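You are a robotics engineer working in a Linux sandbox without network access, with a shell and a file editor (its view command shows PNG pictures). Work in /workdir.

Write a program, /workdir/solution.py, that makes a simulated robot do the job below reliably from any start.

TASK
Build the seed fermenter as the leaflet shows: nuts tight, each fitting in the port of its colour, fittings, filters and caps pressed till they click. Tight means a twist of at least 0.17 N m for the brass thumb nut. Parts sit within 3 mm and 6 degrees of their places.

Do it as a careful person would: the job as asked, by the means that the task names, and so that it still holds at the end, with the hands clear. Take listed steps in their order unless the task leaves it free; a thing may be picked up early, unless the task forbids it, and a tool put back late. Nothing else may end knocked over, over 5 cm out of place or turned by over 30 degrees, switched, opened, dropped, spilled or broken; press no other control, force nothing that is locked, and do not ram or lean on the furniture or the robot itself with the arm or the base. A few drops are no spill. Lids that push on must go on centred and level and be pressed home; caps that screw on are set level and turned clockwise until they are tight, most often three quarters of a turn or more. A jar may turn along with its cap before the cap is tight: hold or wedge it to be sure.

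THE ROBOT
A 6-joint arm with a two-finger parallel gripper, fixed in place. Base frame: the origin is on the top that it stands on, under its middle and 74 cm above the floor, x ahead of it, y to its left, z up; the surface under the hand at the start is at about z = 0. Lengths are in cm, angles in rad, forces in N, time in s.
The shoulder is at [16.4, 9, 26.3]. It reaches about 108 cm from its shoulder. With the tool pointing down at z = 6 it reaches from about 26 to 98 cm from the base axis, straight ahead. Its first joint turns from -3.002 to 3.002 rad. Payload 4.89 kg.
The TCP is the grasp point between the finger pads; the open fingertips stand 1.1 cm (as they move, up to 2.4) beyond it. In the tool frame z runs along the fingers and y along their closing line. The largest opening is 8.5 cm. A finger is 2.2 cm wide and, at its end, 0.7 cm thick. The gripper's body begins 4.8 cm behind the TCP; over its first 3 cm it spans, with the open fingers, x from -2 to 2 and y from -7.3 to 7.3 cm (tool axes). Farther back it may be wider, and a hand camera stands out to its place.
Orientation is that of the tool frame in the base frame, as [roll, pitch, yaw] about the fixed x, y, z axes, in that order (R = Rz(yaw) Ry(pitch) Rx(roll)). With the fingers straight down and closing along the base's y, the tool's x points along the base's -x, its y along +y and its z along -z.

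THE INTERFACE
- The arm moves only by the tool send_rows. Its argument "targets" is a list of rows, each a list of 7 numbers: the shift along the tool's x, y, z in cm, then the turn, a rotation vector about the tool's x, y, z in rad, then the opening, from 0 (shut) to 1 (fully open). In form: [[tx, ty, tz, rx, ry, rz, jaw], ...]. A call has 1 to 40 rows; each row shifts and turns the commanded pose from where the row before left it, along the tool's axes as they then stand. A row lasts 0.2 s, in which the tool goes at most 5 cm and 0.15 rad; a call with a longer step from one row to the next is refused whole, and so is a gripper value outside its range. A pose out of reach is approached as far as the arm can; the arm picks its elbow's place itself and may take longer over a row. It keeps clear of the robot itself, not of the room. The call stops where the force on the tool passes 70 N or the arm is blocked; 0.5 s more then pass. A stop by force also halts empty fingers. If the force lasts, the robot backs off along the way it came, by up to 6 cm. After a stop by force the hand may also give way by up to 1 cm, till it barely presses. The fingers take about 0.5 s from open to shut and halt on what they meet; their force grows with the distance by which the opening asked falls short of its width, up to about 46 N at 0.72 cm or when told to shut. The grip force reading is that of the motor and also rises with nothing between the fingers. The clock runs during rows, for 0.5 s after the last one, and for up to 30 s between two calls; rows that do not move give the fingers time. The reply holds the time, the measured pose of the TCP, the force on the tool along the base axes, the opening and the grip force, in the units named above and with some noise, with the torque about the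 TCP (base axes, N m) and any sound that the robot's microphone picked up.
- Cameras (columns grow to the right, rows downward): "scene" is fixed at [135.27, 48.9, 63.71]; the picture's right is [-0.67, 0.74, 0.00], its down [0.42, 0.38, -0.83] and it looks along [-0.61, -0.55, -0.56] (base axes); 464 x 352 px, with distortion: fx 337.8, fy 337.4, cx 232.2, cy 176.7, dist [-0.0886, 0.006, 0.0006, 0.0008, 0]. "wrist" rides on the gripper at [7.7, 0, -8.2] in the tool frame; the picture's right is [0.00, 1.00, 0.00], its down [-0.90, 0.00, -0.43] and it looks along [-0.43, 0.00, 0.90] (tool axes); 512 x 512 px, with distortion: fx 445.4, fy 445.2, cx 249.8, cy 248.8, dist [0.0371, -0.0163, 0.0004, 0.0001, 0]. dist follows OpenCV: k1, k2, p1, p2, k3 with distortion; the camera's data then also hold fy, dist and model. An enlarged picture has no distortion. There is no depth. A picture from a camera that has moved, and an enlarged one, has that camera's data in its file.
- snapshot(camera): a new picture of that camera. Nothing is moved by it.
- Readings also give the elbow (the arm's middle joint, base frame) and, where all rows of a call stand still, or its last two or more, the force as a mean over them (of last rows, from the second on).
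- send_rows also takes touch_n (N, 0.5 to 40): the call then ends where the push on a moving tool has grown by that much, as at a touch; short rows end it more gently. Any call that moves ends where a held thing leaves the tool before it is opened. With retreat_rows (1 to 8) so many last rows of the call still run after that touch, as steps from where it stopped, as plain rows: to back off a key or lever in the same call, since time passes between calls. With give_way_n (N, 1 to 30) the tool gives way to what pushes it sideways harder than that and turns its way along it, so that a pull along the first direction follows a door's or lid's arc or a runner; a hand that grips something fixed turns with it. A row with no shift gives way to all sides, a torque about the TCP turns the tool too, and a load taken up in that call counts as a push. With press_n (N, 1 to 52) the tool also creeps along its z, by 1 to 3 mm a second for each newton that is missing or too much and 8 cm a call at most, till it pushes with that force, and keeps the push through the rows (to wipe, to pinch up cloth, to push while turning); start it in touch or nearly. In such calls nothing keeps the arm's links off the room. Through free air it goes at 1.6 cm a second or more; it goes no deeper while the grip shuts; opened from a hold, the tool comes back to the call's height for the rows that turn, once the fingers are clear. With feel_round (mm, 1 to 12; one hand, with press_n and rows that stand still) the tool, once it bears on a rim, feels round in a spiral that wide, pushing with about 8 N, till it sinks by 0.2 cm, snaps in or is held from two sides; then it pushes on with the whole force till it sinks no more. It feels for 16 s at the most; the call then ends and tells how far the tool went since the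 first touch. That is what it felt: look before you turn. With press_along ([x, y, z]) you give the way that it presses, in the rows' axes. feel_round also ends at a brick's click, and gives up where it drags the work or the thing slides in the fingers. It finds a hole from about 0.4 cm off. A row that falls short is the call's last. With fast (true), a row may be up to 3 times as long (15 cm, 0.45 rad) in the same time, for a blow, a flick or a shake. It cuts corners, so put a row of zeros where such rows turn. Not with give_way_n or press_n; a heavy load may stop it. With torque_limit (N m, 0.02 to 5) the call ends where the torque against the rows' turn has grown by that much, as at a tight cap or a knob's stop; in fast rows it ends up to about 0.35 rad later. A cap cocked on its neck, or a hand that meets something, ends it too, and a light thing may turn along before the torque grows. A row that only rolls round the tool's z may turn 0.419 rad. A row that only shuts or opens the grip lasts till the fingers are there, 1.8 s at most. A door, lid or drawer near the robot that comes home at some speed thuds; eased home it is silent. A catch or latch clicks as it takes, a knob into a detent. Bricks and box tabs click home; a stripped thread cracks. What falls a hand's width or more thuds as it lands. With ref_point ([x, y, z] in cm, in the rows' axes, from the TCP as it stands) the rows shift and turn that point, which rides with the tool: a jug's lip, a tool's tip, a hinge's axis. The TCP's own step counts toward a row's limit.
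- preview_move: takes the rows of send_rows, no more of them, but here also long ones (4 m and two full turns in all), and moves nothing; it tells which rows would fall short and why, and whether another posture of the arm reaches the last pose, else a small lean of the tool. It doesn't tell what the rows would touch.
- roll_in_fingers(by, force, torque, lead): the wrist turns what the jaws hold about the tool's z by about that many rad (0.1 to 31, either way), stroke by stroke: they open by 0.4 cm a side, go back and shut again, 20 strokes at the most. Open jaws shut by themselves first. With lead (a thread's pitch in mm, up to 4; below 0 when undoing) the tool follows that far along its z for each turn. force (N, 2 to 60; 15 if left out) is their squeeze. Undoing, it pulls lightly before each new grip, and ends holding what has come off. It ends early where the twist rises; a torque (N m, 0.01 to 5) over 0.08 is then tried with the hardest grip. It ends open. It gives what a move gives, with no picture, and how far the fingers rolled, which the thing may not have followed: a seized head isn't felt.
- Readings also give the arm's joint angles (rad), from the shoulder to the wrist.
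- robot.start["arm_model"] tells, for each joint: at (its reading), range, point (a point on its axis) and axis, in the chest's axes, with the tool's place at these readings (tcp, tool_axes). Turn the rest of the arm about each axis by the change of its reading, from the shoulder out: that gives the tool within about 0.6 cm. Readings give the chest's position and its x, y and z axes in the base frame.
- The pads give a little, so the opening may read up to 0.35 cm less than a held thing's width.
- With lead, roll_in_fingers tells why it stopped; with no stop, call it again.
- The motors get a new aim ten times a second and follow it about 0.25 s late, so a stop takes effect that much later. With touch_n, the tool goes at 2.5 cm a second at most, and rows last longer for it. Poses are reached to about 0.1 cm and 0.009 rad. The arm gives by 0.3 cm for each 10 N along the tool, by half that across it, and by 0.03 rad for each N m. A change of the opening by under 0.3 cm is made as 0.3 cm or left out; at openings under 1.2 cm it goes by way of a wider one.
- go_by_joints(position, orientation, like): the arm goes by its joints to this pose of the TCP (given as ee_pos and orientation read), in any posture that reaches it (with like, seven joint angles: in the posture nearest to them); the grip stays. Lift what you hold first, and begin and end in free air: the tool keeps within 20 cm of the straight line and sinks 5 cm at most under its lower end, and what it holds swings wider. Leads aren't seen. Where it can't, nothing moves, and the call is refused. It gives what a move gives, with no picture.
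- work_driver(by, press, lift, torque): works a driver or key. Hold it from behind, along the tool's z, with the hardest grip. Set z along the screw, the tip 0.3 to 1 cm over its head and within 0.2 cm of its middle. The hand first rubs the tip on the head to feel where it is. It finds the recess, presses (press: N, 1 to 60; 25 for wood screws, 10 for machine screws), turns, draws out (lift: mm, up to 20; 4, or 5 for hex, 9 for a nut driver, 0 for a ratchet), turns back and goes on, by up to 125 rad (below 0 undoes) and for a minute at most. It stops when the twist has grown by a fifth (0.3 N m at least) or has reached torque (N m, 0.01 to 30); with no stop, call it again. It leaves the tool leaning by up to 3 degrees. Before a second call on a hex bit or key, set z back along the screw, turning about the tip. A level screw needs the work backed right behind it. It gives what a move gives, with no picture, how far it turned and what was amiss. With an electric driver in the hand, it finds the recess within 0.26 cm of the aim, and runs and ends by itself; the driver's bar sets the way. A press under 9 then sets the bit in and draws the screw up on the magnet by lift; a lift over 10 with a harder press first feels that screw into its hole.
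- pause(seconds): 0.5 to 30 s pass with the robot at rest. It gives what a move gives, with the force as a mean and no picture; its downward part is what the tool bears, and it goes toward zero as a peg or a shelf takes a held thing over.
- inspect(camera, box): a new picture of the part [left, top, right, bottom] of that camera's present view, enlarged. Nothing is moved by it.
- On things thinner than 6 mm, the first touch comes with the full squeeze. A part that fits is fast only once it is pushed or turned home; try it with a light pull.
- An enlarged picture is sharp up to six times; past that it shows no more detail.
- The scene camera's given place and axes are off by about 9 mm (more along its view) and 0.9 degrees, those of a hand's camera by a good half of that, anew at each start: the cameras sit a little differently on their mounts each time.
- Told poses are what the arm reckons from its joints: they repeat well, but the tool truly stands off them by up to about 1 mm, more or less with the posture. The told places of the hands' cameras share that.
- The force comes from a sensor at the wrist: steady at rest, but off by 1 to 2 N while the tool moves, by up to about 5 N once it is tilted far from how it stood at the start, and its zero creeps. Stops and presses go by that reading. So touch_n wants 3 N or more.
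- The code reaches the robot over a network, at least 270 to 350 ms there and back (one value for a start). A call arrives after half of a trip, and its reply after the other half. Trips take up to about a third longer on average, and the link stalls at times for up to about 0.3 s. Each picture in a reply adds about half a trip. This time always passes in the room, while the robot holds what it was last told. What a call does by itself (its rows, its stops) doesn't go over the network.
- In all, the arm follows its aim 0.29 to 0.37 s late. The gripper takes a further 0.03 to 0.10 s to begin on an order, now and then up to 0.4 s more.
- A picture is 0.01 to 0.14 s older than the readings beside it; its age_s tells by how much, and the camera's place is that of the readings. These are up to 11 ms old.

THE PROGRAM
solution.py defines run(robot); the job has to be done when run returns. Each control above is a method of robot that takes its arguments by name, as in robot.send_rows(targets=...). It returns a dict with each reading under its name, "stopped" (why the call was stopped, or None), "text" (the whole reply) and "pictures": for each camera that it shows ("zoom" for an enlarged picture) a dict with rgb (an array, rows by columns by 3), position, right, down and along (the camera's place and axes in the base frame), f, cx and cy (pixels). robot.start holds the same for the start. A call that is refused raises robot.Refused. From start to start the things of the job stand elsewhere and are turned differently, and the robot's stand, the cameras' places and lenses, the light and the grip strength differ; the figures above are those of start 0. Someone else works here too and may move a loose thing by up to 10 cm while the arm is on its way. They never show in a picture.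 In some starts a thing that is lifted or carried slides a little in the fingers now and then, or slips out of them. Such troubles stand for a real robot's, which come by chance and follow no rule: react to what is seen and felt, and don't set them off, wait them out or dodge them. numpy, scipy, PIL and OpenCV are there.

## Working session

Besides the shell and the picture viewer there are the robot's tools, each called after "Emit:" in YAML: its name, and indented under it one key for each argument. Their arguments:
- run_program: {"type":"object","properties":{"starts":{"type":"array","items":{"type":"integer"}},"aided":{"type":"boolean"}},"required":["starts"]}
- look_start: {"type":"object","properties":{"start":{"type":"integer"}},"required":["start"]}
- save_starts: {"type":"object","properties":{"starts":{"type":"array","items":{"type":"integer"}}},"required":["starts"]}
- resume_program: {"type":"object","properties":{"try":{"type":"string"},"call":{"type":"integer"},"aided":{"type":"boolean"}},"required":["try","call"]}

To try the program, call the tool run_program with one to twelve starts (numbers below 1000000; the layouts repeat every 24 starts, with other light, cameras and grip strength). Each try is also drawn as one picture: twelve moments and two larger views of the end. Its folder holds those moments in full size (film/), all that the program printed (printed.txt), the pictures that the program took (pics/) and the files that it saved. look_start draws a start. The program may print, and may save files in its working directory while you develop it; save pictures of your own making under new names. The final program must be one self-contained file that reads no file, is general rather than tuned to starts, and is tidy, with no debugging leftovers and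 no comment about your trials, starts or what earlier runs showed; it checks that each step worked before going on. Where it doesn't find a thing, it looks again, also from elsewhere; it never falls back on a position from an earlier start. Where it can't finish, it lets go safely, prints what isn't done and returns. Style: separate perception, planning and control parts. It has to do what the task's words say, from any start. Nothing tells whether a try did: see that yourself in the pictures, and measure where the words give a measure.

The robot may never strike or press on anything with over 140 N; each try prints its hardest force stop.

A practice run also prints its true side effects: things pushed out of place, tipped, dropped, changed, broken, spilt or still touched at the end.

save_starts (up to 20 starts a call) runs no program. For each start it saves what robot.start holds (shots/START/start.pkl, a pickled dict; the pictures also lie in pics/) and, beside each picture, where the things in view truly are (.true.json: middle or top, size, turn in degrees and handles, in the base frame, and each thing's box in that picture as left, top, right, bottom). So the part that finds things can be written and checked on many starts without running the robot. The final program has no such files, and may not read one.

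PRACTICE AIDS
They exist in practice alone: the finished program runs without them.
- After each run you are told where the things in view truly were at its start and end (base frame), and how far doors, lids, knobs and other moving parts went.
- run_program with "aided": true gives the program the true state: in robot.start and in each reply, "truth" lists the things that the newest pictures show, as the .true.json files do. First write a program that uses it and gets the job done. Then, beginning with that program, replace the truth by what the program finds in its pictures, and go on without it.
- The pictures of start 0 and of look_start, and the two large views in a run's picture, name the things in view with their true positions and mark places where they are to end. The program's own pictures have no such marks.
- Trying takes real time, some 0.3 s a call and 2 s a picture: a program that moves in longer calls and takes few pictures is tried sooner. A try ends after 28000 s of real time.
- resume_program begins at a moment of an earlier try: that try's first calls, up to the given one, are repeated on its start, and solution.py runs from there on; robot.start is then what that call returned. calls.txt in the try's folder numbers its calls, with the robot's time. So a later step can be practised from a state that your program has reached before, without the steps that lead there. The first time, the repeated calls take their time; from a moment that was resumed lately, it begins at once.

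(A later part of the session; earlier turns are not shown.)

```bash
cd /workdir; cat src/p3_plan.py src/p4_control.py
```

```text
# ------------------------------------------------------------------------------------------------
# Planning
# ------------------------------------------------------------------------------------------------

UPPER_ARM, FOREARM, SIDESTEP, WRIST, HAND = 42.5, 39.2, 13.4, 10.0, 24.2
DOWNWARD = np.diag([-1.0, 1.0, -1.0])
PLAY = 0.6
LEAST_ROOM = 0.15
APPROACH, HOVER, DRAG = 5.0, 3.0, 4.0
MID_BENCH, BENCH_EDGE = np.array([70.0, 0.0, 0.0]), 21.0
RELOCATION = 16
YAWS = np.radians(np.arange(0, 360, 5))
TILTS = np.radians([0, 5, -5, 10, -10, 15, -15, 20, 24, 28, 31, 34, 37, 40, 43, 46, 50])


def heading(yaw, tilt=0.0):
    """The axes of a tool that points down, turned by yaw and then tilted toward its camera's side."""
    return turn(yaw * UP) @ turn((0, tilt, 0)) @ DOWNWARD


def holding(kind, yaw, tilt, wall):
    """The tool's pose in a part's frame, holding it with this yaw and tilt, this far beside its axis."""
    axes = heading(yaw, tilt)
    tips = turn(yaw * UP) @ (-1.1 * np.sin(tilt), wall, kind.grip + 1.1 * abs(np.sin(tilt)))
    return frame(tips - fingertip(kind.width) * axes[:, 2], axes)


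def pad_corners(pose, width):
    """The two corners of the fingertips, midway between the fingers."""
    return apply(pose, [(x, 0, fingertip(width)) for x in (-1.1, 1.1)])


def is_pinch(pose, width, floor):
    """Whether the fingers, at this pose of the tool, close on a level line and clear of the floor."""
    return abs(pose[2, 1]) < 0.07 and pad_corners(pose, width)[:, 2].min() > floor + 0.12


def pinches(thing, yaw, tilt):
    """Tool poses with this yaw and tilt that pinch a fallen thing, each with the length of its waist between the pads."""
    kind, axes, floor = thing.kind, heading(yaw, tilt), thing.lowest
    waist = apply(thing.pose, np.outer(np.linspace(*kind.waist, 31), UP))
    for aside, deep in product(np.arange(-1.5, 1.6, 0.25), np.arange(-0.25, 1.3, 0.25)):
        pose = frame(waist.mean(0) + axes @ (aside, 0, deep - fingertip(kind.width)), axes)
        x, _, z = apply(inverse(pose), waist).T
        length = np.ptp(kind.waist) * np.mean((abs(x) < 1.05) * ramp(fingertip(kind.width) - z, 0, 0.45))
        is_clear = kind.is_plain or apply(inverse(thing.pose), pad_corners(pose, kind.width))[:, 2].min() > kind.grip
        if length > 0.22 and is_clear and is_pinch(pose, kind.width, floor):
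            yield pose, length


def upturns(thing):
    """Ways to turn a fallen thing upright, or else nearer to that, or just to lay it elsewhere.

    Each is a cost, the tool's pose in the thing's frame, and the thing's new pose with its heart over the origin.
    """
    kind, axis = thing.kind, thing.pose[:3, 2]
    yaws = YAWS[::6] if abs(axis[2]) > 0.997 else np.arctan2(axis[1], axis[0]) + np.array([0, np.pi])
    for yaw, tilt in product(yaws, np.radians(np.arange(-45, 61, 5))):
        options, lean = list(pinches(thing, yaw, tilt)), np.arctan2(axis[:2] @ polar(1, yaw), axis[2])
        leans_left = {lean: RELOCATION, 0: 0}
        if not kind.rest:
            leans_left.update({left: 4 * abs(left) for left in (0.15, -0.15, 0.3, -0.3) if abs(left) < abs(lean)})
        if abs(lean) > 1.9:
            leans_left.update({left: 8 + abs(left) for left in (1.1, -1.1, 1.45, -1.45, 1.75, -1.75)})
        for left, price in leans_left.items():
            swing, hangs = wrap(left - lean), kind.rest and not left
            if not options or not -0.8 < tilt + swing < 1.05 + 0.3 * bool(hangs):
                continue
            axes = turn((0, swing, 0)) @ turn(-yaw * UP) @ thing.pose[:3, :3]
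            axes = axes if left else turn(lean_of(frame(axes=axes))) @ axes
            pose = frame(-axes @ kind.heart * (1, 1, 0), axes)
            pose[2, 3] = 0 if hangs else -Thing(kind, pose).lowest
            ways = []
            for tool, length in options:
                grasp = inverse(thing.pose) @ tool
                drop = max((0.5 if hangs else 0.1) - pad_corners(pose @ grasp, kind.width)[:, 2].min(), 0)
                cost = price + 3 * max(1.6 - length, 0) ** 2 + 4 * drop + 0.5 * (tilt ** 2 + (tilt + swing) ** 2)
                ways += [(cost, grasp, moved(pose, drop * UP))] * int(drop <= (0 if hangs else 0.6))
            yield from sorted(ways, key=lambda way: way[0])[:1]


def beads(a, b, radius, count):
    """Balls (x, y, z, radius) in a row."""
    return np.c_[np.linspace(a, b, count), np.full(count, radius)]


def hand_balls(opening):
    """Balls that fill the finger pads, and balls that fill the rest of the hand, in the tool frame."""
    half, tip = opening / 2, fingertip(opening)
    pads, rest = [], [beads((0, 0, -10.6), (0, 0, -HAND - 3), 4.6, 8), beads((8.2, 0, -9.3), (4, 0, -13), 2.4, 4)]
    for side in (1, -1):
        rest.append(beads((-4.6, 0.8 * side, -9.6), (-4.6, 0.8 * side, -11.6), 1.6, 2))
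        pads += [beads((x, side * (half + 0.38), tip - 0.36), (x, side * (half + 0.38), tip - 3.5), 0.42, 7)
                 for x in (-0.78, -0.26, 0.26, 0.78)]
        knuckle = 5.6 + 0.07 * opening
        for x in (-0.8, 0.8):
            links = [(x, side * (half + 0.7), tip - 3.2), (x, side * (half + 2.5), tip - 5.1), (x, side * knuckle, -6.6)]
            rest += [beads(links[0], links[1], 0.7, 4), beads(links[1], links[2], 0.8, 6),
                     beads(links[2], (x, side * 3, -8.6), 1.2, 3),
                     beads((1.5 * x, side * (half + 0.8), tip - 4.5), (1.5 * x, side * 1.3, -7.8), 0.8, 6)]
    return np.vstack(pads), np.vstack(rest)


def carried(pose, balls):
    return np.c_[apply(pose, balls[:, :3]), balls[:, 3]]


class Linkage:
    """The arm's kinematics, with its elbow up and its wrist as at the start."""

    def __init__(self, start):
        model = start['arm_model']
        self.base = np.add(start['chest position'], model['point'][0])
        self.limits = np.delete(model['range'], 2, 0) + [0.04, -0.04]
        self.limits[2, 0] = 0.14

    def chain(self, joints):
        """The tool's pose at these joint angles, and balls that fill the forearm and the wrist."""
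        ahead, left = np.r_[polar(1, joints[0]), 0], np.r_[polar(1, joints[0] + np.pi / 2), 0]
        pitch = joints[1] + joints[2] - joints[3]
        upper, fore, up, out = (np.sin(angle) * ahead + np.cos(angle) * UP
                                for angle in (joints[1], joints[1] + joints[2], pitch, pitch + np.pi / 2))
        elbow = self.base + UPPER_ARM * upper
        wrist = elbow + FOREARM * fore
        corner = wrist + SIDESTEP * left
        z = np.cos(joints[4]) * left - np.sin(joints[4]) * up
        x = -np.cos(joints[5]) * out - np.sin(joints[5]) * np.cross(z, out)
        balls = np.vstack([beads(elbow, wrist, 4.6, 20), beads(wrist - 2 * left, corner, 4.8, 7),
                           beads(corner - 2 * out, corner + WRIST * out, 4.8, 6),
                           beads(elbow, elbow + 14 * left, 7.0, 3)])
        return frame(corner + WRIST * out + HAND * z, np.c_[x, np.cross(z, x), z]), balls

    def solve(self, pose, strict=True):
        """The joint angles for this pose; None if it is out of reach, unless the nearest ones will do."""
        x, z = pose[:3, 0], pose[:3, 2]
        centre = pose[:3, 3] - HAND * z - self.base
        swing = np.arctan2(centre[1], centre[0]) - np.arcsin(min(SIDESTEP / np.hypot(*centre[:2]), 1))
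        ahead, left = np.r_[polar(1, swing), 0], np.r_[polar(1, swing + np.pi / 2), 0]
        out = unit(np.cross(z, left))
        far, high = (centre - WRIST * out) @ ahead, (centre - WRIST * out)[2]
        bend = np.arccos(np.clip((far ** 2 + high ** 2 - UPPER_ARM ** 2 - FOREARM ** 2) / (2 * UPPER_ARM * FOREARM), -1, 1))
        lean = np.arctan2(far, high) - np.arctan2(FOREARM * np.sin(bend), UPPER_ARM + FOREARM * np.cos(bend))
        joints = np.array([swing, lean, bend, lean + bend - np.arctan2(-out[2], out @ ahead), np.arccos(z @ left),
                           np.arctan2(-x @ np.cross(z, out), -x @ out)])
        within = (joints >= self.limits[:, 0]).all() and (joints <= self.limits[:, 1]).all()
        return joints if within or not strict else None


class Planner:
    """Chooses poses and paths that are in reach and clear of the things and of the furniture."""

    def __init__(self, linkage, things):
        self.linkage, self.things = linkage, things
        self.hands = {}

    def gap_to_things(self, balls, ignore=()):
        return min((thing.gaps(balls).min() for thing in self.things if thing.pose is not None and thing not in ignore),
                   default=np.inf)

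    @staticmethod
    def gap_to_furniture(balls):
        """The bench lies under the work; the pegboard and the leaflet's sloping stand are to the right of it."""
        x, y, z, radius = balls.T
        leaflet = np.max([68 - x, 0.87 * (y + 19 + 0.55 * z), z - 30], 0)
        return (np.min([z, y + 43, leaflet], 0) - radius).min()

    def is_on_bench(self, point):
        return 22 < point[0] < 118 and point[1] < BENCH_EDGE and self.gap_to_furniture(np.array([(*point[:2], 1, 0)])) > 0

    def room(self, joints, opening, ignore=(), load=None):
        """The least gap between the arm, with its load (thing, pose in the tool frame), and all else."""
        opening = round(opening, 1)
        if opening not in self.hands:
            self.hands[opening] = hand_balls(opening)
        pose, arm = self.linkage.chain(joints)
        pads, rest = (carried(pose, balls) for balls in self.hands[opening])
        balls = np.vstack([arm, rest])
        if load:
            thing, held = load
            balls, ignore = np.vstack([balls, carried(pose @ held, thing.kind.skin)]), (thing, *ignore)
        return min(self.gap_to_things(np.vstack([balls, pads]), ignore), self.gap_to_furniture(balls),
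                   (pads[:, 2] - pads[:, 3]).min() + 0.6)

    def room_over(self, pose, heights, opening, ignore=()):
        """The least gap with the tool at these heights over the pose; negative where one is out of reach."""
        solutions = [self.linkage.solve(moved(pose, height * UP)) for height in heights]
        if any(joints is None for joints in solutions) or np.ptp([joints[5] for joints in solutions]) > 1:
            return -1.0
        return min(self.room(joints, opening, ignore) for joints in solutions)

    def rise(self, pose, height):
        """Joint angles on the way straight up to this height, with the tool drawn in toward the base if need be."""
        inward = unit((self.linkage.base - pose[:3, 3]) * [1, 1, 0])
        own, way = self.linkage.solve(pose, strict=False), []
        climb = max(height - pose[2, 3], 0)
        for up in np.linspace(0, climb, int(np.ceil(climb / 4)) + 1)[1:]:
            for drawn in np.arange(0, 20, 1.0):
                joints = self.linkage.solve(moved(pose, up * UP + drawn * inward), strict=False)
                if joints[2] >= min(self.linkage.limits[2, 0], own[2]):
                    break
            way.append(np.r_[joints[:5], own[5]])
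        return way

    def rows(self, first, last):
        """How many rows a move between these joint angles takes."""
        poses = [self.linkage.chain(joints)[0] for joints in np.linspace(first, last, 6)]
        paces = [max(norm((b - a)[:3, 3]) / 4.3, norm(turn_between(a, b)) / 0.14) for a, b in zip(poses, poses[1:])]
        return int(np.ceil(5 * max(paces) - 0.05))

    def route(self, start, goal, opening, load=None):
        """Poses that lead from the start to the goal, over the top of whatever is between them."""
        first, last = self.linkage.solve(start, strict=False), self.linkage.solve(goal)
        if last is None:
            raise Trouble('a pose is out of reach')
        at_ends = min(self.room(first, opening, load=load), self.room(last, opening, load=load))
        lowest = min(start[2, 3], goal[2, 3])
        if norm((goal - start)[:2, 3]) > 14:
            tops = [thing.highest for thing in self.things if thing.pose is not None and not (load and thing is load[0])]
            hanging = apply(load[1], load[0].kind.bottom * UP)[2] if load else 0
            lowest = max(tops + [STUD_TOP]) + max(hanging, 2.4) + 2.5
        for wanted, height in product((1.5, 0.6, 0.1), lowest + np.arange(0, 24, 3)):
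            corners = [first, *self.rise(start, height), *self.rise(goal, height)[::-1], last]
            path = [joints for a, b in zip(corners, corners[1:]) for joints in np.linspace(a, b, 2 * self.rows(a, b) + 1)[1:]]
            if all(self.room(joints, opening, load=load) >= min(wanted, at_ends - 0.15) for joints in path):
                return [self.linkage.chain(joints)[0] for joints in path[1:-1:2]] + [goal]
        raise Trouble('there is no clear way')

    def viewpoint(self, point, distance, yaw, slant, opening, load=None):
        """A clear pose from which the camera looks at the point, with about this yaw and slant from the vertical."""
        for yaw_change in sorted(np.radians(np.arange(-180, 180, 20)), key=abs):
            for slant_change in (0, -0.2, -0.4, 0.2, 0.45):
                axes = heading(yaw + yaw_change, CAMERA_PITCH - slant - slant_change)
                pose = frame(point - axes @ apply(MOUNT, (0, 0, distance)), axes)
                joints = self.linkage.solve(pose)
                is_off_base = norm((pose[:3, 3] - self.linkage.base)[:2]) > 22
                if joints is not None and is_off_base and self.room(joints, opening, load=load) > 2:
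                    return pose
        raise Trouble('there is no place to look from')

    def rate(self, pose, heights, opening, ignore):
        """The wrist's roll at this pose, and a cost that grows as room or reach run short there and at these heights."""
        joints = self.linkage.solve(pose)
        room = -1.0 if joints is None else self.room_over(pose, heights, opening, ignore)
        if room < LEAST_ROOM:
            return 0.0, np.inf
        return joints[5], 3 * max(1 - room, 0) + 4 * max(0.4 - joints[2], 0) + 3 * max(abs(joints[5]) - 2.8, 0)

    def stance(self, point, opening, ignore, roll):
        """The roomiest pose that points the tool straight down at the point; roll is the wrist's present one."""
        poses = [frame(point, heading(yaw)) for yaw in YAWS]
        rolls, costs = np.array([self.rate(pose, (0, 2), opening, ignore) for pose in poses]).T
        if costs.min() == np.inf:
            raise Trouble('there is no room for the hand')
        return poses[np.argmin(costs + 0.3 * abs(rolls - roll))]

    def grasp(self, thing, goal, heights, roll):
        """Chooses how to hold a thing from its top, so that it can go to the goal.

        heights are those over the goal that the tool must pass; roll is the wrist's present one.
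        Returns the tool's pose in the thing's frame and the turn that the thing gets at the goal, or None.
        """
        kind, opening = thing.kind, thing.kind.width + 2 * PLAY
        spins = YAWS[None, :] - YAWS[:, None]
        unfit = np.where(abs(wrap(spins, kind.period or YAWS[1])) < 0.01, 0, np.inf)
        lifts = (0, 2.5, max(APPROACH, 1.5 - kind.bottom))
        chosen, lowest, floor = None, np.inf, thing.lowest
        for tilt, wall in product(TILTS, {kind.wall, -kind.wall}):
            price = 1.5 * bool(tilt) + 6 * abs(tilt)
            if price >= lowest:
                continue
            grasps = [holding(kind, yaw, tilt, wall) for yaw in YAWS]
            rolls, costs = np.array([self.rate(thing.pose @ grasp, lifts, opening, (thing,))
                                     if is_pinch(thing.pose @ grasp, kind.width, floor) else (0, np.inf)
                                     for grasp in grasps]).T
            if price + costs.min() < lowest:
                ends, more = np.array([self.rate(goal @ grasp, heights, opening, (thing,)) for grasp in grasps]).T
                total = price + (costs + 0.1 * abs(rolls - roll))[:, None] + more + 0.1 * abs(ends - rolls[:, None]) + unfit
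                best = np.unravel_index(total.argmin(), total.shape)
                if total[best] < lowest:
                    chosen, lowest = (grasps[best[0]], spins[best]), total[best]
        return chosen

    def free_places(self, thing, bench):
        """Places on the bench with the most room round them, the nearer to the thing the better."""
        places = np.array([(x, y, bench) for x in np.arange(44, 95, 5.0) for y in np.arange(-10, 11, 5.0)])
        room = [min(self.gap_to_things(beads(place + UP, place + 8 * UP, 0, 2), (thing,)), 12) for place in places]
        return places[np.argsort(0.04 * norm(places - thing.middle, axis=1) - room)[:6]]

    def can_lie(self, thing, pose):
        """Whether the thing, in this pose, would be well on the bench and clear of the others."""
        skin = carried(pose, thing.kind.skin)
        return skin[:, 1].max() < BENCH_EDGE - 3 and self.gap_to_things(skin, (thing,)) > 1

    def resting_place(self, thing, held, pose, bench):
        """Where to put down a thing that is held like this: in the pose, if the hand has room there, or else nearby."""
        places = [pose[:3, 3] * (1, 1, 0)] + list(self.free_places(thing, bench)) * (not Thing(thing.kind, pose).hangs)
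        for place, yaw in product(places, sorted(wrap(YAWS[::3]), key=abs)):
            other = moved(pose, (place - pose[:3, 3]) * (1, 1, 0), yaw * UP)
            if self.room_over(other @ inverse(held), (0.3, HOVER), thing.kind.width + 0.8, (thing,)) > 0:
                return other
        return pose

    def drag(self, thing):
        """Chooses how to draw a thing, with the shut fingers on its top, to where the hand has more room.

        Returns the tool's pose at the touch and its shift from there, or None.
        """
        skin = carried(thing.pose, thing.kind.skin)
        top = skin[skin[:, 2] > thing.highest - 0.2, :3].mean(0)
        top += thing.kind.wall * unit((MID_BENCH - top) * (1, 1, 0)) * (not thing.leans)

        def merit(shift):
            hand = beads(top + shift, top + shift + 8 * UP, 0, 5)
            way = np.vstack([skin + np.r_[share * shift + 0.3 * UP, 0] for share in (0.25, 0.5, 1)])
            room = min(self.gap_to_things(hand, (thing,)), self.gap_to_furniture(hand + (0, 0, 8, 0)), 8)
            return room - 0.2 * norm(top + shift - MID_BENCH) + 10 * min(self.gap_to_things(way, (thing,)), 0)

        for shift in sorted((np.r_[polar(DRAG, angle), 0] for angle in YAWS[::4]), key=merit, reverse=True)[:4]:
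            poses = [frame(top - heading(yaw, tilt) @ (-np.sign(tilt), 0, fingertip(0)), heading(yaw, tilt))
                     for yaw, tilt in product(YAWS[::3], np.radians(np.arange(-24, 70, 8)))]
            costs = [self.rate(pose, (0, 2), 0, (thing,))[1] + self.rate(moved(pose, shift), (0, 2), 0, (thing,))[1]
                     + 2 * (1 + pose[2, 2]) for pose in poses]
            if min(costs) < np.inf:
                return poses[np.argmin(costs)], shift
        return None

    def upturn(self, thing, bench):
        """Chooses how to pick up a fallen thing, and where to stand it, hang it up or lay it across the arm's reach.

        Returns the tool's pose in the thing's frame and the thing's new pose, or None.
        """
        kind, opening = thing.kind, thing.kind.width + 2 * PLAY
        lifts, free = (0, 2.5, max(APPROACH, 1.5 - kind.bottom)), self.free_places(thing, bench)
        ways, chosen, lowest = sorted(upturns(thing), key=lambda way: way[0]), None, np.inf
        for price, grasp, pose in ways:
            if price >= lowest:
                break
            next_grasps = [way[1] for way in ways[:4] if way[0] < RELOCATION <= price]
            price += self.rate(thing.pose @ grasp, lifts[:2], opening, (thing,))[1]
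            hangs = kind.rest and not Thing(kind, pose).leans
            for place, yaw in product([thing.slot[:3, 3]] if hangs else free, YAWS[::3 if hangs else 6]):
                goal = upright(place, yaw) @ pose
                cost = price + 3 * abs(goal[:2, 2] @ unit(place[:2])) * (not next_grasps)
                if cost + 0.3 < lowest and (hangs or self.can_lie(thing, goal)):
                    cost += self.rate(goal @ grasp, lifts, opening, (thing,))[1]
                    if next_grasps and cost < lowest:
                        cost += min(self.rate(goal @ other, lifts[:2], opening + 1, (thing,))[1] for other in next_grasps)
                    if cost < lowest:
                        chosen, lowest = (grasp, goal), cost
        return chosen


# ------------------------------------------------------------------------------------------------
# Control
# ------------------------------------------------------------------------------------------------

FULL_OPENING = 8.5
SIDE_GIVE = 0.015
WRIST_SWING = 2.95


class Arm:
    """Moves the tool, and keeps its pose in the frame in which the wrist camera's place is told."""

    def __init__(self, robot):
        self.robot = robot
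        self.offset, self.idle_force = np.zeros(3), np.zeros(3)
        self.reply = self.pose = self.opening = None
        self.clicked = False
        self.note(robot.start)
        self.jaw = min(self.opening / FULL_OPENING, 1.0)
        self.offset = View(robot.start['pictures']['wrist'], self.opening).tool[:3, 3] - self.pose[:3, 3]
        self.note(robot.start)

    @property
    def roll(self):
        return self.reply['joint angles'][-1]

    @property
    def push(self):
        """The force on the tool, less what it read when it last settled in free air."""
        return self.reply['force'] - self.idle_force

    def call(self, control, **arguments):
        """Calls one of the robot's controls, and listens for a click."""
        try:
            reply = getattr(self.robot, control)(**arguments)
        except self.robot.Refused as refusal:
            raise Trouble(f'the robot refused a call: {refusal}') from None
        self.clicked |= 'snap' in reply['text'].partition('heard:')[2]
        return reply

    def note(self, reply):
        """Takes over the readings of a move. Returns why it was stopped, or None."""
        self.reply, self.opening = reply, reply['opening']
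        self.pose = frame(reply['ee_pos'] + self.offset, Rotation.from_euler('xyz', reply['orientation']).as_matrix())
        return reply.get('stopped')

    def correct(self, pose):
        """Takes over the finer reading of the pose that comes with a picture."""
        self.offset += 0.1 * (pose - self.pose)[:3, 3]
        self.pose = pose

    def send(self, rows, **options):
        """Returns why the rows were stopped, or None."""
        for first in range(0, len(rows), 40):
            targets = [[*map(float, row), self.jaw] for row in rows[first:first + 40]]
            stopped = self.note(self.call('send_rows', targets=targets, **options))
            if stopped:
                return stopped
        return None

    def follow(self, poses, stride=4.5, **options):
        """Goes straight from one of the poses to the next, by rows of this length at most."""
        rows, here, last = [], self.pose, self.pose
        for pose in poses:
            shift, spin = (pose - last)[:3, 3], turn_between(last, pose)
            count = int(max(norm(shift) / stride, norm(spin) / 0.145)) + 1
            for share in np.arange(1, count + 1) / count:
                goal, axes = moved(last, share * shift, share * spin), here[:3, :3]
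                step, twist = np.round((goal - here)[:3, 3] @ axes, 2), np.round(turn_between(here, goal) @ axes, 3)
                rows.append(np.r_[step, twist])
                here = here @ frame(step, turn(twist))
            last = pose
        return self.send(rows, **options)

    def shift(self, step, stride=4.5, **options):
        return self.follow([moved(self.pose, step)], stride, **options)

    def settle(self, pose):
        """Comes down on the pose, which is in free air, from just above it."""
        stopped = self.follow([moved(pose, height * UP) for height in (0.8, 0.4, 0.2, 0)], touch_n=12)
        if stopped:
            raise Trouble(f'the hand was stopped in what seemed free air: {stopped}')
        self.idle_force = np.array(self.reply['force'])

    def grip(self, opening):
        self.jaw = float(np.clip(opening / FULL_OPENING, 0, 1))
        self.send(np.zeros((2, 6)))

    def feel_in(self):
        """Feels for the way into a hole under the load, and pushes lightly till it sinks no more."""
        self.send(np.zeros((2, 6)), press_n=8, feel_round=3, press_along=[float(v) for v in -self.pose[2, :3]])

    def press(self, most, depth=np.inf):
        """Presses down by steps, yielding sideways, till it clicks, is this deep or pushes this hard; then eases off."""
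        start, sent = self.pose, np.zeros(3)
        for _ in range(int(most / 4) + 2):
            if self.clicked or self.push[2] > most or (start - self.pose)[2, 3] > depth:
                break
            step = SIDE_GIVE * self.push * (1, 1, 0) - 0.25 * UP
            if self.shift(step):
                return
            sent += step
        if self.push[2] > 3:
            self.shift(0.85 * ((self.pose - start)[:3, 3] - sent))

    def twist(self, angle, advance=0.0, **options):
        """Advances along the tool's axis, then rolls the wrist by the angle."""
        count = int(abs(angle) / 0.41) + 1
        return self.send([(0, 0, advance, 0, 0, 0)] * bool(advance) + [(0, 0, 0, 0, 0, angle / count)] * count, **options)

    def tighten(self, torque):
        """Turns the nut between the fingers till the twist rises to the torque. Tells whether it did."""
        stopped = self.note(self.call('roll_in_fingers', by=6.0, force=15, torque=torque, lead=10 * THREAD_PITCH))
        self.jaw = self.opening / FULL_OPENING
        return 'rose to the torque' in (stopped or '')
```

```bash
cd /workdir; cat src/p5_job.py
```

```text
# ------------------------------------------------------------------------------------------------
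# Finding and following the things
# ------------------------------------------------------------------------------------------------

STATIONS = [((73, -1), 0.0, 0.3), ((99, 0), 0.0, 0.3), ((52, -1), 0.0, 0.25), ((48, -20), -1.57, 0.2),
            ((45, 8), -1.57, 0.1), ((80, 10), -1.57, 0.1), ((104, 8), 0.0, 0.4), ((104, -10), 0.0, 0.4),
            ((72, -12), -1.57, 0.3), ((32, 0), 3.14, 0.2), ((60, 6), 1.57, 0.2)]
CALIBRATION_VIEWS = [(PLATE, 24, 2.7, 0.1), (PLATE, 34, 1.5, 0.3), (PLATE, 24, 0.0, 0.5), (PLATE, 36, 0.0, 0.1),
                     (PLATE, 24, -1.5, 0.4), (PLATE, 32, -2.7, 0.1),
                     (VESSEL, 32, -2.1, 0.44), (VESSEL, 36, 0.0, 0.44), (VESSEL, 32, 2.1, 0.44)]


class Workshop:
    """Keeps track of where the things are, and takes the hand to them."""

    def __init__(self, robot):
        self.arm = Arm(robot)
        self.eye = Eye(robot.start['pictures']['wrist'], self.arm)
        self.things = [Thing(kind) for kind in (*ALL_PARTS, RACK)]
        self.planner = Planner(Linkage(robot.start), self.things)
        self.load = None

    @property
    def base(self):
        """The part by which the fermenter is best seen."""
        return self.thing(PLATE if self.thing(PLATE).mounted else VESSEL)

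    def thing(self, kind):
        return next(thing for thing in self.things if thing.kind is kind)

    def near(self, thing, reach=12):
        """The other things that may hide this one."""
        return [other for other in self.things if other is not thing and other.pose is not None
                and norm((other.pose - thing.pose)[:2, 3]) < reach + other.kind.radius]

    def travel(self, goal):
        """Goes to the pose by a clear way."""
        for _ in range(3):
            path = self.planner.route(self.arm.pose, goal, self.arm.opening, self.load)
            stopped = self.arm.follow(path)
            self.check_grip()
            if stopped:
                raise Trouble(f'the arm was stopped on its way: {stopped}')
            if norm((self.arm.pose - goal)[:3, 3]) < 0.5 and norm(turn_between(self.arm.pose, goal)) < 0.03:
                return
        raise Trouble('the arm does not get there')

    def face(self, point, distance, yaw, slant):
        self.travel(self.planner.viewpoint(point, distance, yaw, slant, self.arm.opening, self.load))

    def look_at(self, thing, margin=0.8):
        kind = thing.kind
        size = kind.reach if thing.leans else np.hypot(kind.radius, (kind.top - max(kind.bottom, 0)) / 3)
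        return self.eye.look(thing.middle, size + margin)

    def identify(self, kind, position):
        """Looks closely at the place. Returns a thing of this kind as it best fits there, and how well it does."""
        thing = Thing(kind, upright(position))
        view, others = self.look_at(thing, 1.0 + 0.25 * kind.radius), self.near(thing)
        span, slack = 0.6 + 0.25 * kind.radius, max(0.12 * kind.radius, 0.3)
        spread = (3, 3, slack, 0.003, 0.003, 0.3 * bool(kind.period))
        fits = [self.eye.fit(kind.shape, upright(position, yaw), [view], spread, (span, span, 0, 0, 0, 0.2), others)
                for yaw in ((0, 0.35, 0.7) if kind is PLATE else (0,))]
        pose, quality = max(fits, key=lambda fit: fit[1])
        if kind.period:
            pose = self.eye.orient(kind, pose, view, others)
            pose, quality = self.eye.fit(kind.shape, pose, [view], spread, (0.3, 0.3, slack, 0, 0, 0.05), others,
                                         widths=slack * np.array([0.2, 0.13, 0.08, 0.05]))
        thing.pose = self.eye.stood_up(pose, view, position[2])
        return thing, quality * min(self.eye.colour_share(view, pose, kind.patch, kind.colour, others) / 0.45, 1)

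    def is_explained(self, view, point):
        """Whether the top of a thing that is already known lies on the line of sight through the point."""
        eye = self.eye.camera(view)[:3, 3]
        for thing in self.things:
            if thing.pose is not None and thing.kind is not RACK:
                face = apply(thing.pose, thing.kind.patch[2] * UP)
                if norm(eye + (point - eye) * (face - eye)[2] / (point - eye)[2] - face) < 0.85 * thing.kind.radius + 0.3:
                    return True
        return False

    def rack_slots(self):
        """The places where a fitting may hang: in line with the two probes, whose colours are unmistakable."""
        rack, first, second = (self.thing(kind).pose for kind in (RACK, ACIDITY_PROBE, OXYGEN_PROBE))
        if rack is not None:
            return [apply(rack, (step * RACK_PITCH, 0, RACK_TOP)) for step in range(-3, 4)]
        if first is None or second is None:
            return []
        along = unit((second - first)[:3, 3])
        return [first[:3, 3] + step * RACK_PITCH * along for step in sorted(range(-5, 7), key=lambda step: abs(step - 2))]

    def note_rack(self):
        """Notes where the rack stands, from the fittings that hang in it."""
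        hanging = np.array([thing.pose[:2, 3] for thing in self.things if thing.kind.rest])
        along = np.linalg.svd(hanging - hanging.mean(0))[2][0]
        self.thing(RACK).pose = upright((*hanging.mean(0), self.eye.bench), np.arctan2(along[1], along[0]))
        for thing in self.things:
            thing.slot = thing.pose if thing.kind.rest else None

    def stations(self, wanted):
        """Places to look at, with the yaw and slant of the view: the bench all over, and the rack once it turns up."""
        seen = 0
        for (x, y), yaw, slant in STATIONS:
            yield (x, y, 0.0), yaw, slant
            hanging = [thing.pose[:3, 3] for thing in wanted if thing.kind.rest and thing.pose is not None]
            if len(hanging) > seen and any(thing.kind.rest and thing.pose is None for thing in wanted):
                seen = len(hanging)
                yield np.mean(hanging, 0), -1.57, 0.2

    def survey(self, wanted):
        """Looks over the bench, from one place after another, till the wanted things are found."""
        feet = {thing: thing.pose[2, 3] if thing.mounted else self.eye.bench + thing.kind.rest for thing in wanted}
        guesses = {thing: [] for thing in wanted}
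        for thing in wanted:
            thing.pose = None
        for point, yaw, slant in self.stations(wanted):
            self.face(np.array(point), 46 - 0.6 * point[2], yaw, slant)
            view = self.eye.look()
            self.eye.note_bench(view)
            for thing in wanted:
                if thing.pose is None:
                    guesses[thing] += self.search_view(view, thing, feet[thing])
            if all(thing.pose is not None for thing in wanted):
                return
        for thing in wanted:
            if thing.pose is None and guesses[thing]:
                thing.pose = max(guesses[thing], key=lambda guess: guess[0])[1]
        if any(thing.pose is None for thing in wanted):
            raise Lost('not found: ' + ', '.join(thing.kind.name for thing in wanted if thing.pose is None))

    def search_view(self, view, thing, foot):
        """Gives the thing its pose if the view surely shows it. Returns the less sure finds as (quality, pose)."""
        kind, eye, guesses = thing.kind, self.eye, []
        places = [place for place in self.rack_slots()
                  if kind.rest and eye.colour_share(view, upright(place), kind.patch, kind.colour) > 0.15]
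        if not kind.rest or kind in (ACIDITY_PROBE, OXYGEN_PROBE) or self.thing(RACK).pose is not None:
            places += eye.spot(view, kind, foot)
        places = [place for place in places if eye.sees(view, place, kind.radius)
                  and not self.is_explained(view, place + kind.patch[2] * UP)]
        for place in places[:3]:
            found, quality = self.identify(kind, place)
            if quality > GOOD_FIT and not self.is_explained(view, apply(found.pose, kind.patch[2] * UP)):
                guesses.append((quality, found.pose))
                if quality > SURE_FIT or kind is VESSEL:
                    thing.pose = found.pose
                    break
        return guesses

    def landing(self, view, ray, kind):
        """Where the heart of a part that is seen along this ray would be, lying on the bench or on a known thing."""
        eye, above = self.eye.camera(view)[:3, 3], min(kind.radius, 1.2)
        balls = beads(eye, eye + ray * (self.eye.bench + above - eye[2]) / min(ray[2], -0.1), above, 150)
        for thing in self.things:
            if thing.pose is not None and thing.kind.radius > 3:
                balls = balls[:np.argmax(np.r_[thing.gaps(balls) < 0, True]) + 1]
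        return balls[-1, :3]

    def settled(self, kind, pose):
        """The pose, set straight if it is that of a part standing on the bench or hanging in the rack."""
        foot = self.eye.bench + kind.rest
        if Thing(kind, pose).leans or abs(pose[2, 3] - foot) > 0.5:
            return pose
        return upright((*pose[:2, 3], foot), yaw_of(pose))

    def examine(self, kind, pose, view):
        """Looks from two more sides at what the view shows in this pose. Returns its true pose, if it is of this kind."""
        eye, shape, others = self.eye, kind.whole or kind.shape, self.near(Thing(kind, pose))
        views, poses = [view], [pose]
        along = np.arctan2(pose[1, 2], pose[0, 2])

        def refit(pose, widths):
            lean = 0.1 if Thing(kind, pose).leans else 0.01
            return eye.fit(shape, pose, views, (1, 1, 1, lean, lean, 0.1), None, others, widths=widths)

        def worth(pose):
            return eye.evidence(shape, pose, views, others) * (1 if Thing(kind, pose).leans else 1.1)

        for yaw in (along + 0.3, along + np.pi - 0.3) if abs(pose[2, 2]) < 0.7 else (2.1, -2.1):
            heart = apply(poses[0], kind.heart)
            self.face(heart, 22 + kind.reach, yaw, 0.7)
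            views.insert(0, eye.look(heart, kind.reach + 1.5))
            poses = [eye.fit(shape, pose, views, (1, 1, 2, 0.03, 0.03, 0.1), (0, 0, 2.5 / len(views), 0, 0, 0), others,
                             eye.sight_axes(views[1], heart), heart, (0.15, 0.1, 0.06, 0.04))[0] for pose in poses[:4]]
            poses += eye.attitudes(kind, apply(max(poses, key=worth), kind.heart), views[0], others)[:4]
            poses.sort(key=lambda pose: -eye.evidence(shape, pose, views[:1], others))
        pose = max((refit(pose, (0.2, 0.1, 0.06, 0.04))[0] for pose in poses), key=worth)
        if kind is PLATE:
            pose = eye.orient(kind, pose, view, others)
        pose, quality = refit(pose, (0.06, 0.04, 0.03))
        return self.settled(kind, pose) if quality > GOOD_FIT + 0.05 else None

    def hunt(self, thing):
        """Looks over the bench, from the thing's last place outward, for a loose thing that may lie any way up."""
        eye, kind, tried = self.eye, thing.kind, []
        if thing.pose is not None:
            thing.pose, thing.last_seen = None, thing.middle[:2]
        known = [other for other in self.things if other.pose is not None]
        stations = sorted([(thing.last_seen, 0.0, 0.2)] + STATIONS, key=lambda station: norm(station[0] - thing.last_seen))
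        for place, yaw, slant in stations:
            self.face(np.r_[place, 0], 46, yaw, slant)
            view, finds = eye.look(), []
            eye.note_bench(view)
            points = [self.landing(view, ray, kind) for ray in eye.strays(view, kind, known)]
            points = [point for point in points if self.planner.is_on_bench(point) and eye.sees(view, point, kind.radius)
                      and sum(norm(point - other) < 1.5 for other in tried) < 2]
            for point in points[:2]:
                tried.append(point)
                close, others = eye.look(point, kind.reach + 1.5), self.near(Thing(kind, frame(point)))
                pose = eye.attitudes(kind, point, close, others)[0]
                worth = eye.evidence(kind.whole or kind.shape, pose, [close], others)
                finds.append((worth, pose, close))
                if worth > 30:
                    break
            for worth, pose, close in sorted(finds, key=lambda find: -find[0]):
                if worth > 8 and thing.pose is None:
                    thing.pose = self.examine(kind, pose, close)
            if thing.pose is not None:
                return
        raise Lost(f'the {kind.name} is not found')

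    def find_again(self, thing):
        """Looks for a thing that is not where it was; if it is mounted, all the fermenter has gone with it."""
        if not thing.mounted:
            return self.hunt(thing)
        poses, change = {rider: rider.pose for rider in self.things if rider.mounted}, np.eye(4)
        for rider in poses.keys() - {thing}:
            rider.pose = None
        try:
            self.survey([thing])
            change = levelled(thing.pose) @ inverse(levelled(poses[thing]))
        finally:
            for rider, pose in poses.items():
                rider.pose = change @ pose

    def calibrate(self):
        """Finds the two large parts, and from them how the camera sits on the hand and where the bench is."""
        plate, vessel = self.thing(PLATE), self.thing(VESSEL)
        self.survey([vessel, plate])
        views = {PLATE: [], VESSEL: []}
        for kind, distance, yaw, slant in CALIBRATION_VIEWS:
            self.face(self.thing(kind).middle, distance, yaw, slant)
            views[kind].append(self.look_at(self.thing(kind), 1.5))
        self.eye.calibrate([(plate, views[PLATE])])
        vessel.pose = self.eye.key(VESSEL, vessel.pose, views[VESSEL])
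        (plate.pose, vessel.pose), quality = self.eye.calibrate([(plate, views[PLATE]), (vessel, views[VESSEL])])
        if quality < GOOD_FIT:
            raise Trouble('the camera could not be calibrated')
        self.eye.bench = (plate.pose[2, 3] + vessel.pose[2, 3]) / 2
        return self.read_ports(views[PLATE])

    def read_ports(self, views):
        """The port of each fitting, by the colours round the ports."""
        plate = self.thing(PLATE)
        shares = [[sum(self.eye.colour_share(view, plate.pose @ frame((x, y, 0)), (0.8, 1.17, PLATE_THICKNESS), kind.colour)
                       for view in views) for x, y in PORTS] for kind in PORT_FITTINGS]
        return {PORT_FITTINGS[row]: PORTS[column] for row, column in zip(*linear_sum_assignment(shares, maximize=True))}

    def remeasure(self, thing, views, span=0.0, height=0.1, lean=0.0):
        """Fits a thing anew: to the newest view alone, which must show it, and then to all."""
        kind, others = thing.kind, self.near(thing)
        lean = 0.03 if thing.leans else lean
        spread = (2, 2, height, lean, lean, 0.2 * bool(kind.period or thing.leans))
        pose, quality = self.eye.fit(thing.shape, thing.pose, views[-1:], spread,
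                                     (span, span, 0, 0, 0, 0.1) if span else None, others)
        if quality < GOOD_FIT:
            raise Missing(thing)
        if len(views) > 1:
            pose, _ = self.eye.fit(thing.shape, pose, views, spread, None, others)
        change = levelled(pose) @ inverse(levelled(thing.pose))
        for other in self.things:
            if thing.mounted and other.mounted:
                other.pose = change @ other.pose
        thing.pose = pose

    def gauge(self, thing, seat, view):
        """The pose on its seat, at any height, that best fits the part; None if the view does not show it there."""
        kind, others = thing.kind, self.near(thing)
        play = 0.05 + 0.01 * kind.radius ** 2
        spread = (play, play, 0.5, 0.02, 0.02, 0.2 * bool(kind.period))
        start = self.eye.orient(kind, seat.pose, view, others) if 0 < kind.period < 6 else seat.pose
        fits = [self.eye.fit(kind.shape, start @ frame(height * UP), [view], spread, (0.1, 0.1, 0.15, 0, 0, 0.05), others)
                for height in np.arange(-0.25, min(seat.entry, 1.3), 0.25)]
        fits = [(pose, quality) for pose, quality in fits if seat.height(pose) > -0.45 and quality > GOOD_FIT]
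        return max(fits, key=lambda fit: fit[1])[0] if fits else None

    def sits_down(self, thing, seat, allowance):
        """Whether a part that was put on its seat stands within the allowance of it; looks from other sides if in doubt."""
        found = None
        for yaw in (None, 0.0, 2.1, -2.1):
            thing.pose = seat.pose @ frame(min(allowance, 0.6) * UP)
            if yaw is not None:
                self.face(thing.middle, 22, yaw, 0.45)
            pose = self.gauge(thing, seat, self.look_at(thing, 1.0))
            if pose is not None:
                found = thing.pose = pose
                if seat.height(pose) + thing.kind.radius * norm(lean_of(pose)) < allowance:
                    return True
        if found is None:
            raise Missing(thing)
        thing.pose = found
        return False

    def is_on_seat(self, thing, seat):
        """Whether a thing that left the fingers close over its seat has landed on it."""
        let_go_at = thing.pose
        if let_go_at is None or norm((let_go_at - seat.pose)[:2, 3]) > 1.5:
            return False
        try:
            thing.mounted = self.sits_down(thing, seat, max(min(seat.entry, 1.5) - 0.2, 0.3))
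        except Missing:
            thing.pose = let_go_at
        return thing.mounted

    def check_grip(self):
        """Raises Missing if the fingers have lost their load."""
        if self.load and self.arm.opening < self.load[0].kind.width - 0.6:
            (thing, held), self.load = self.load, None
            thing.pose = self.arm.pose @ held
            raise Missing(thing)

    def measure_load(self):
        """Fits the held thing, which may have slid or turned in the fingers. Tells whether the picture shows it."""
        self.check_grip()
        thing, held = self.load
        kind, thing.pose = thing.kind, self.arm.pose @ held
        view = self.eye.look(apply(thing.pose, (kind.bottom + kind.top) / 2 * UP),
                             np.hypot(kind.radius, (kind.top - kind.bottom) / 3) + 0.6)
        pose, quality = self.eye.fit_held(kind, view, held)
        if quality > GOOD_FIT:
            thing.pose, self.load = pose, (thing, inverse(view.tool) @ pose)
        return quality > GOOD_FIT
```

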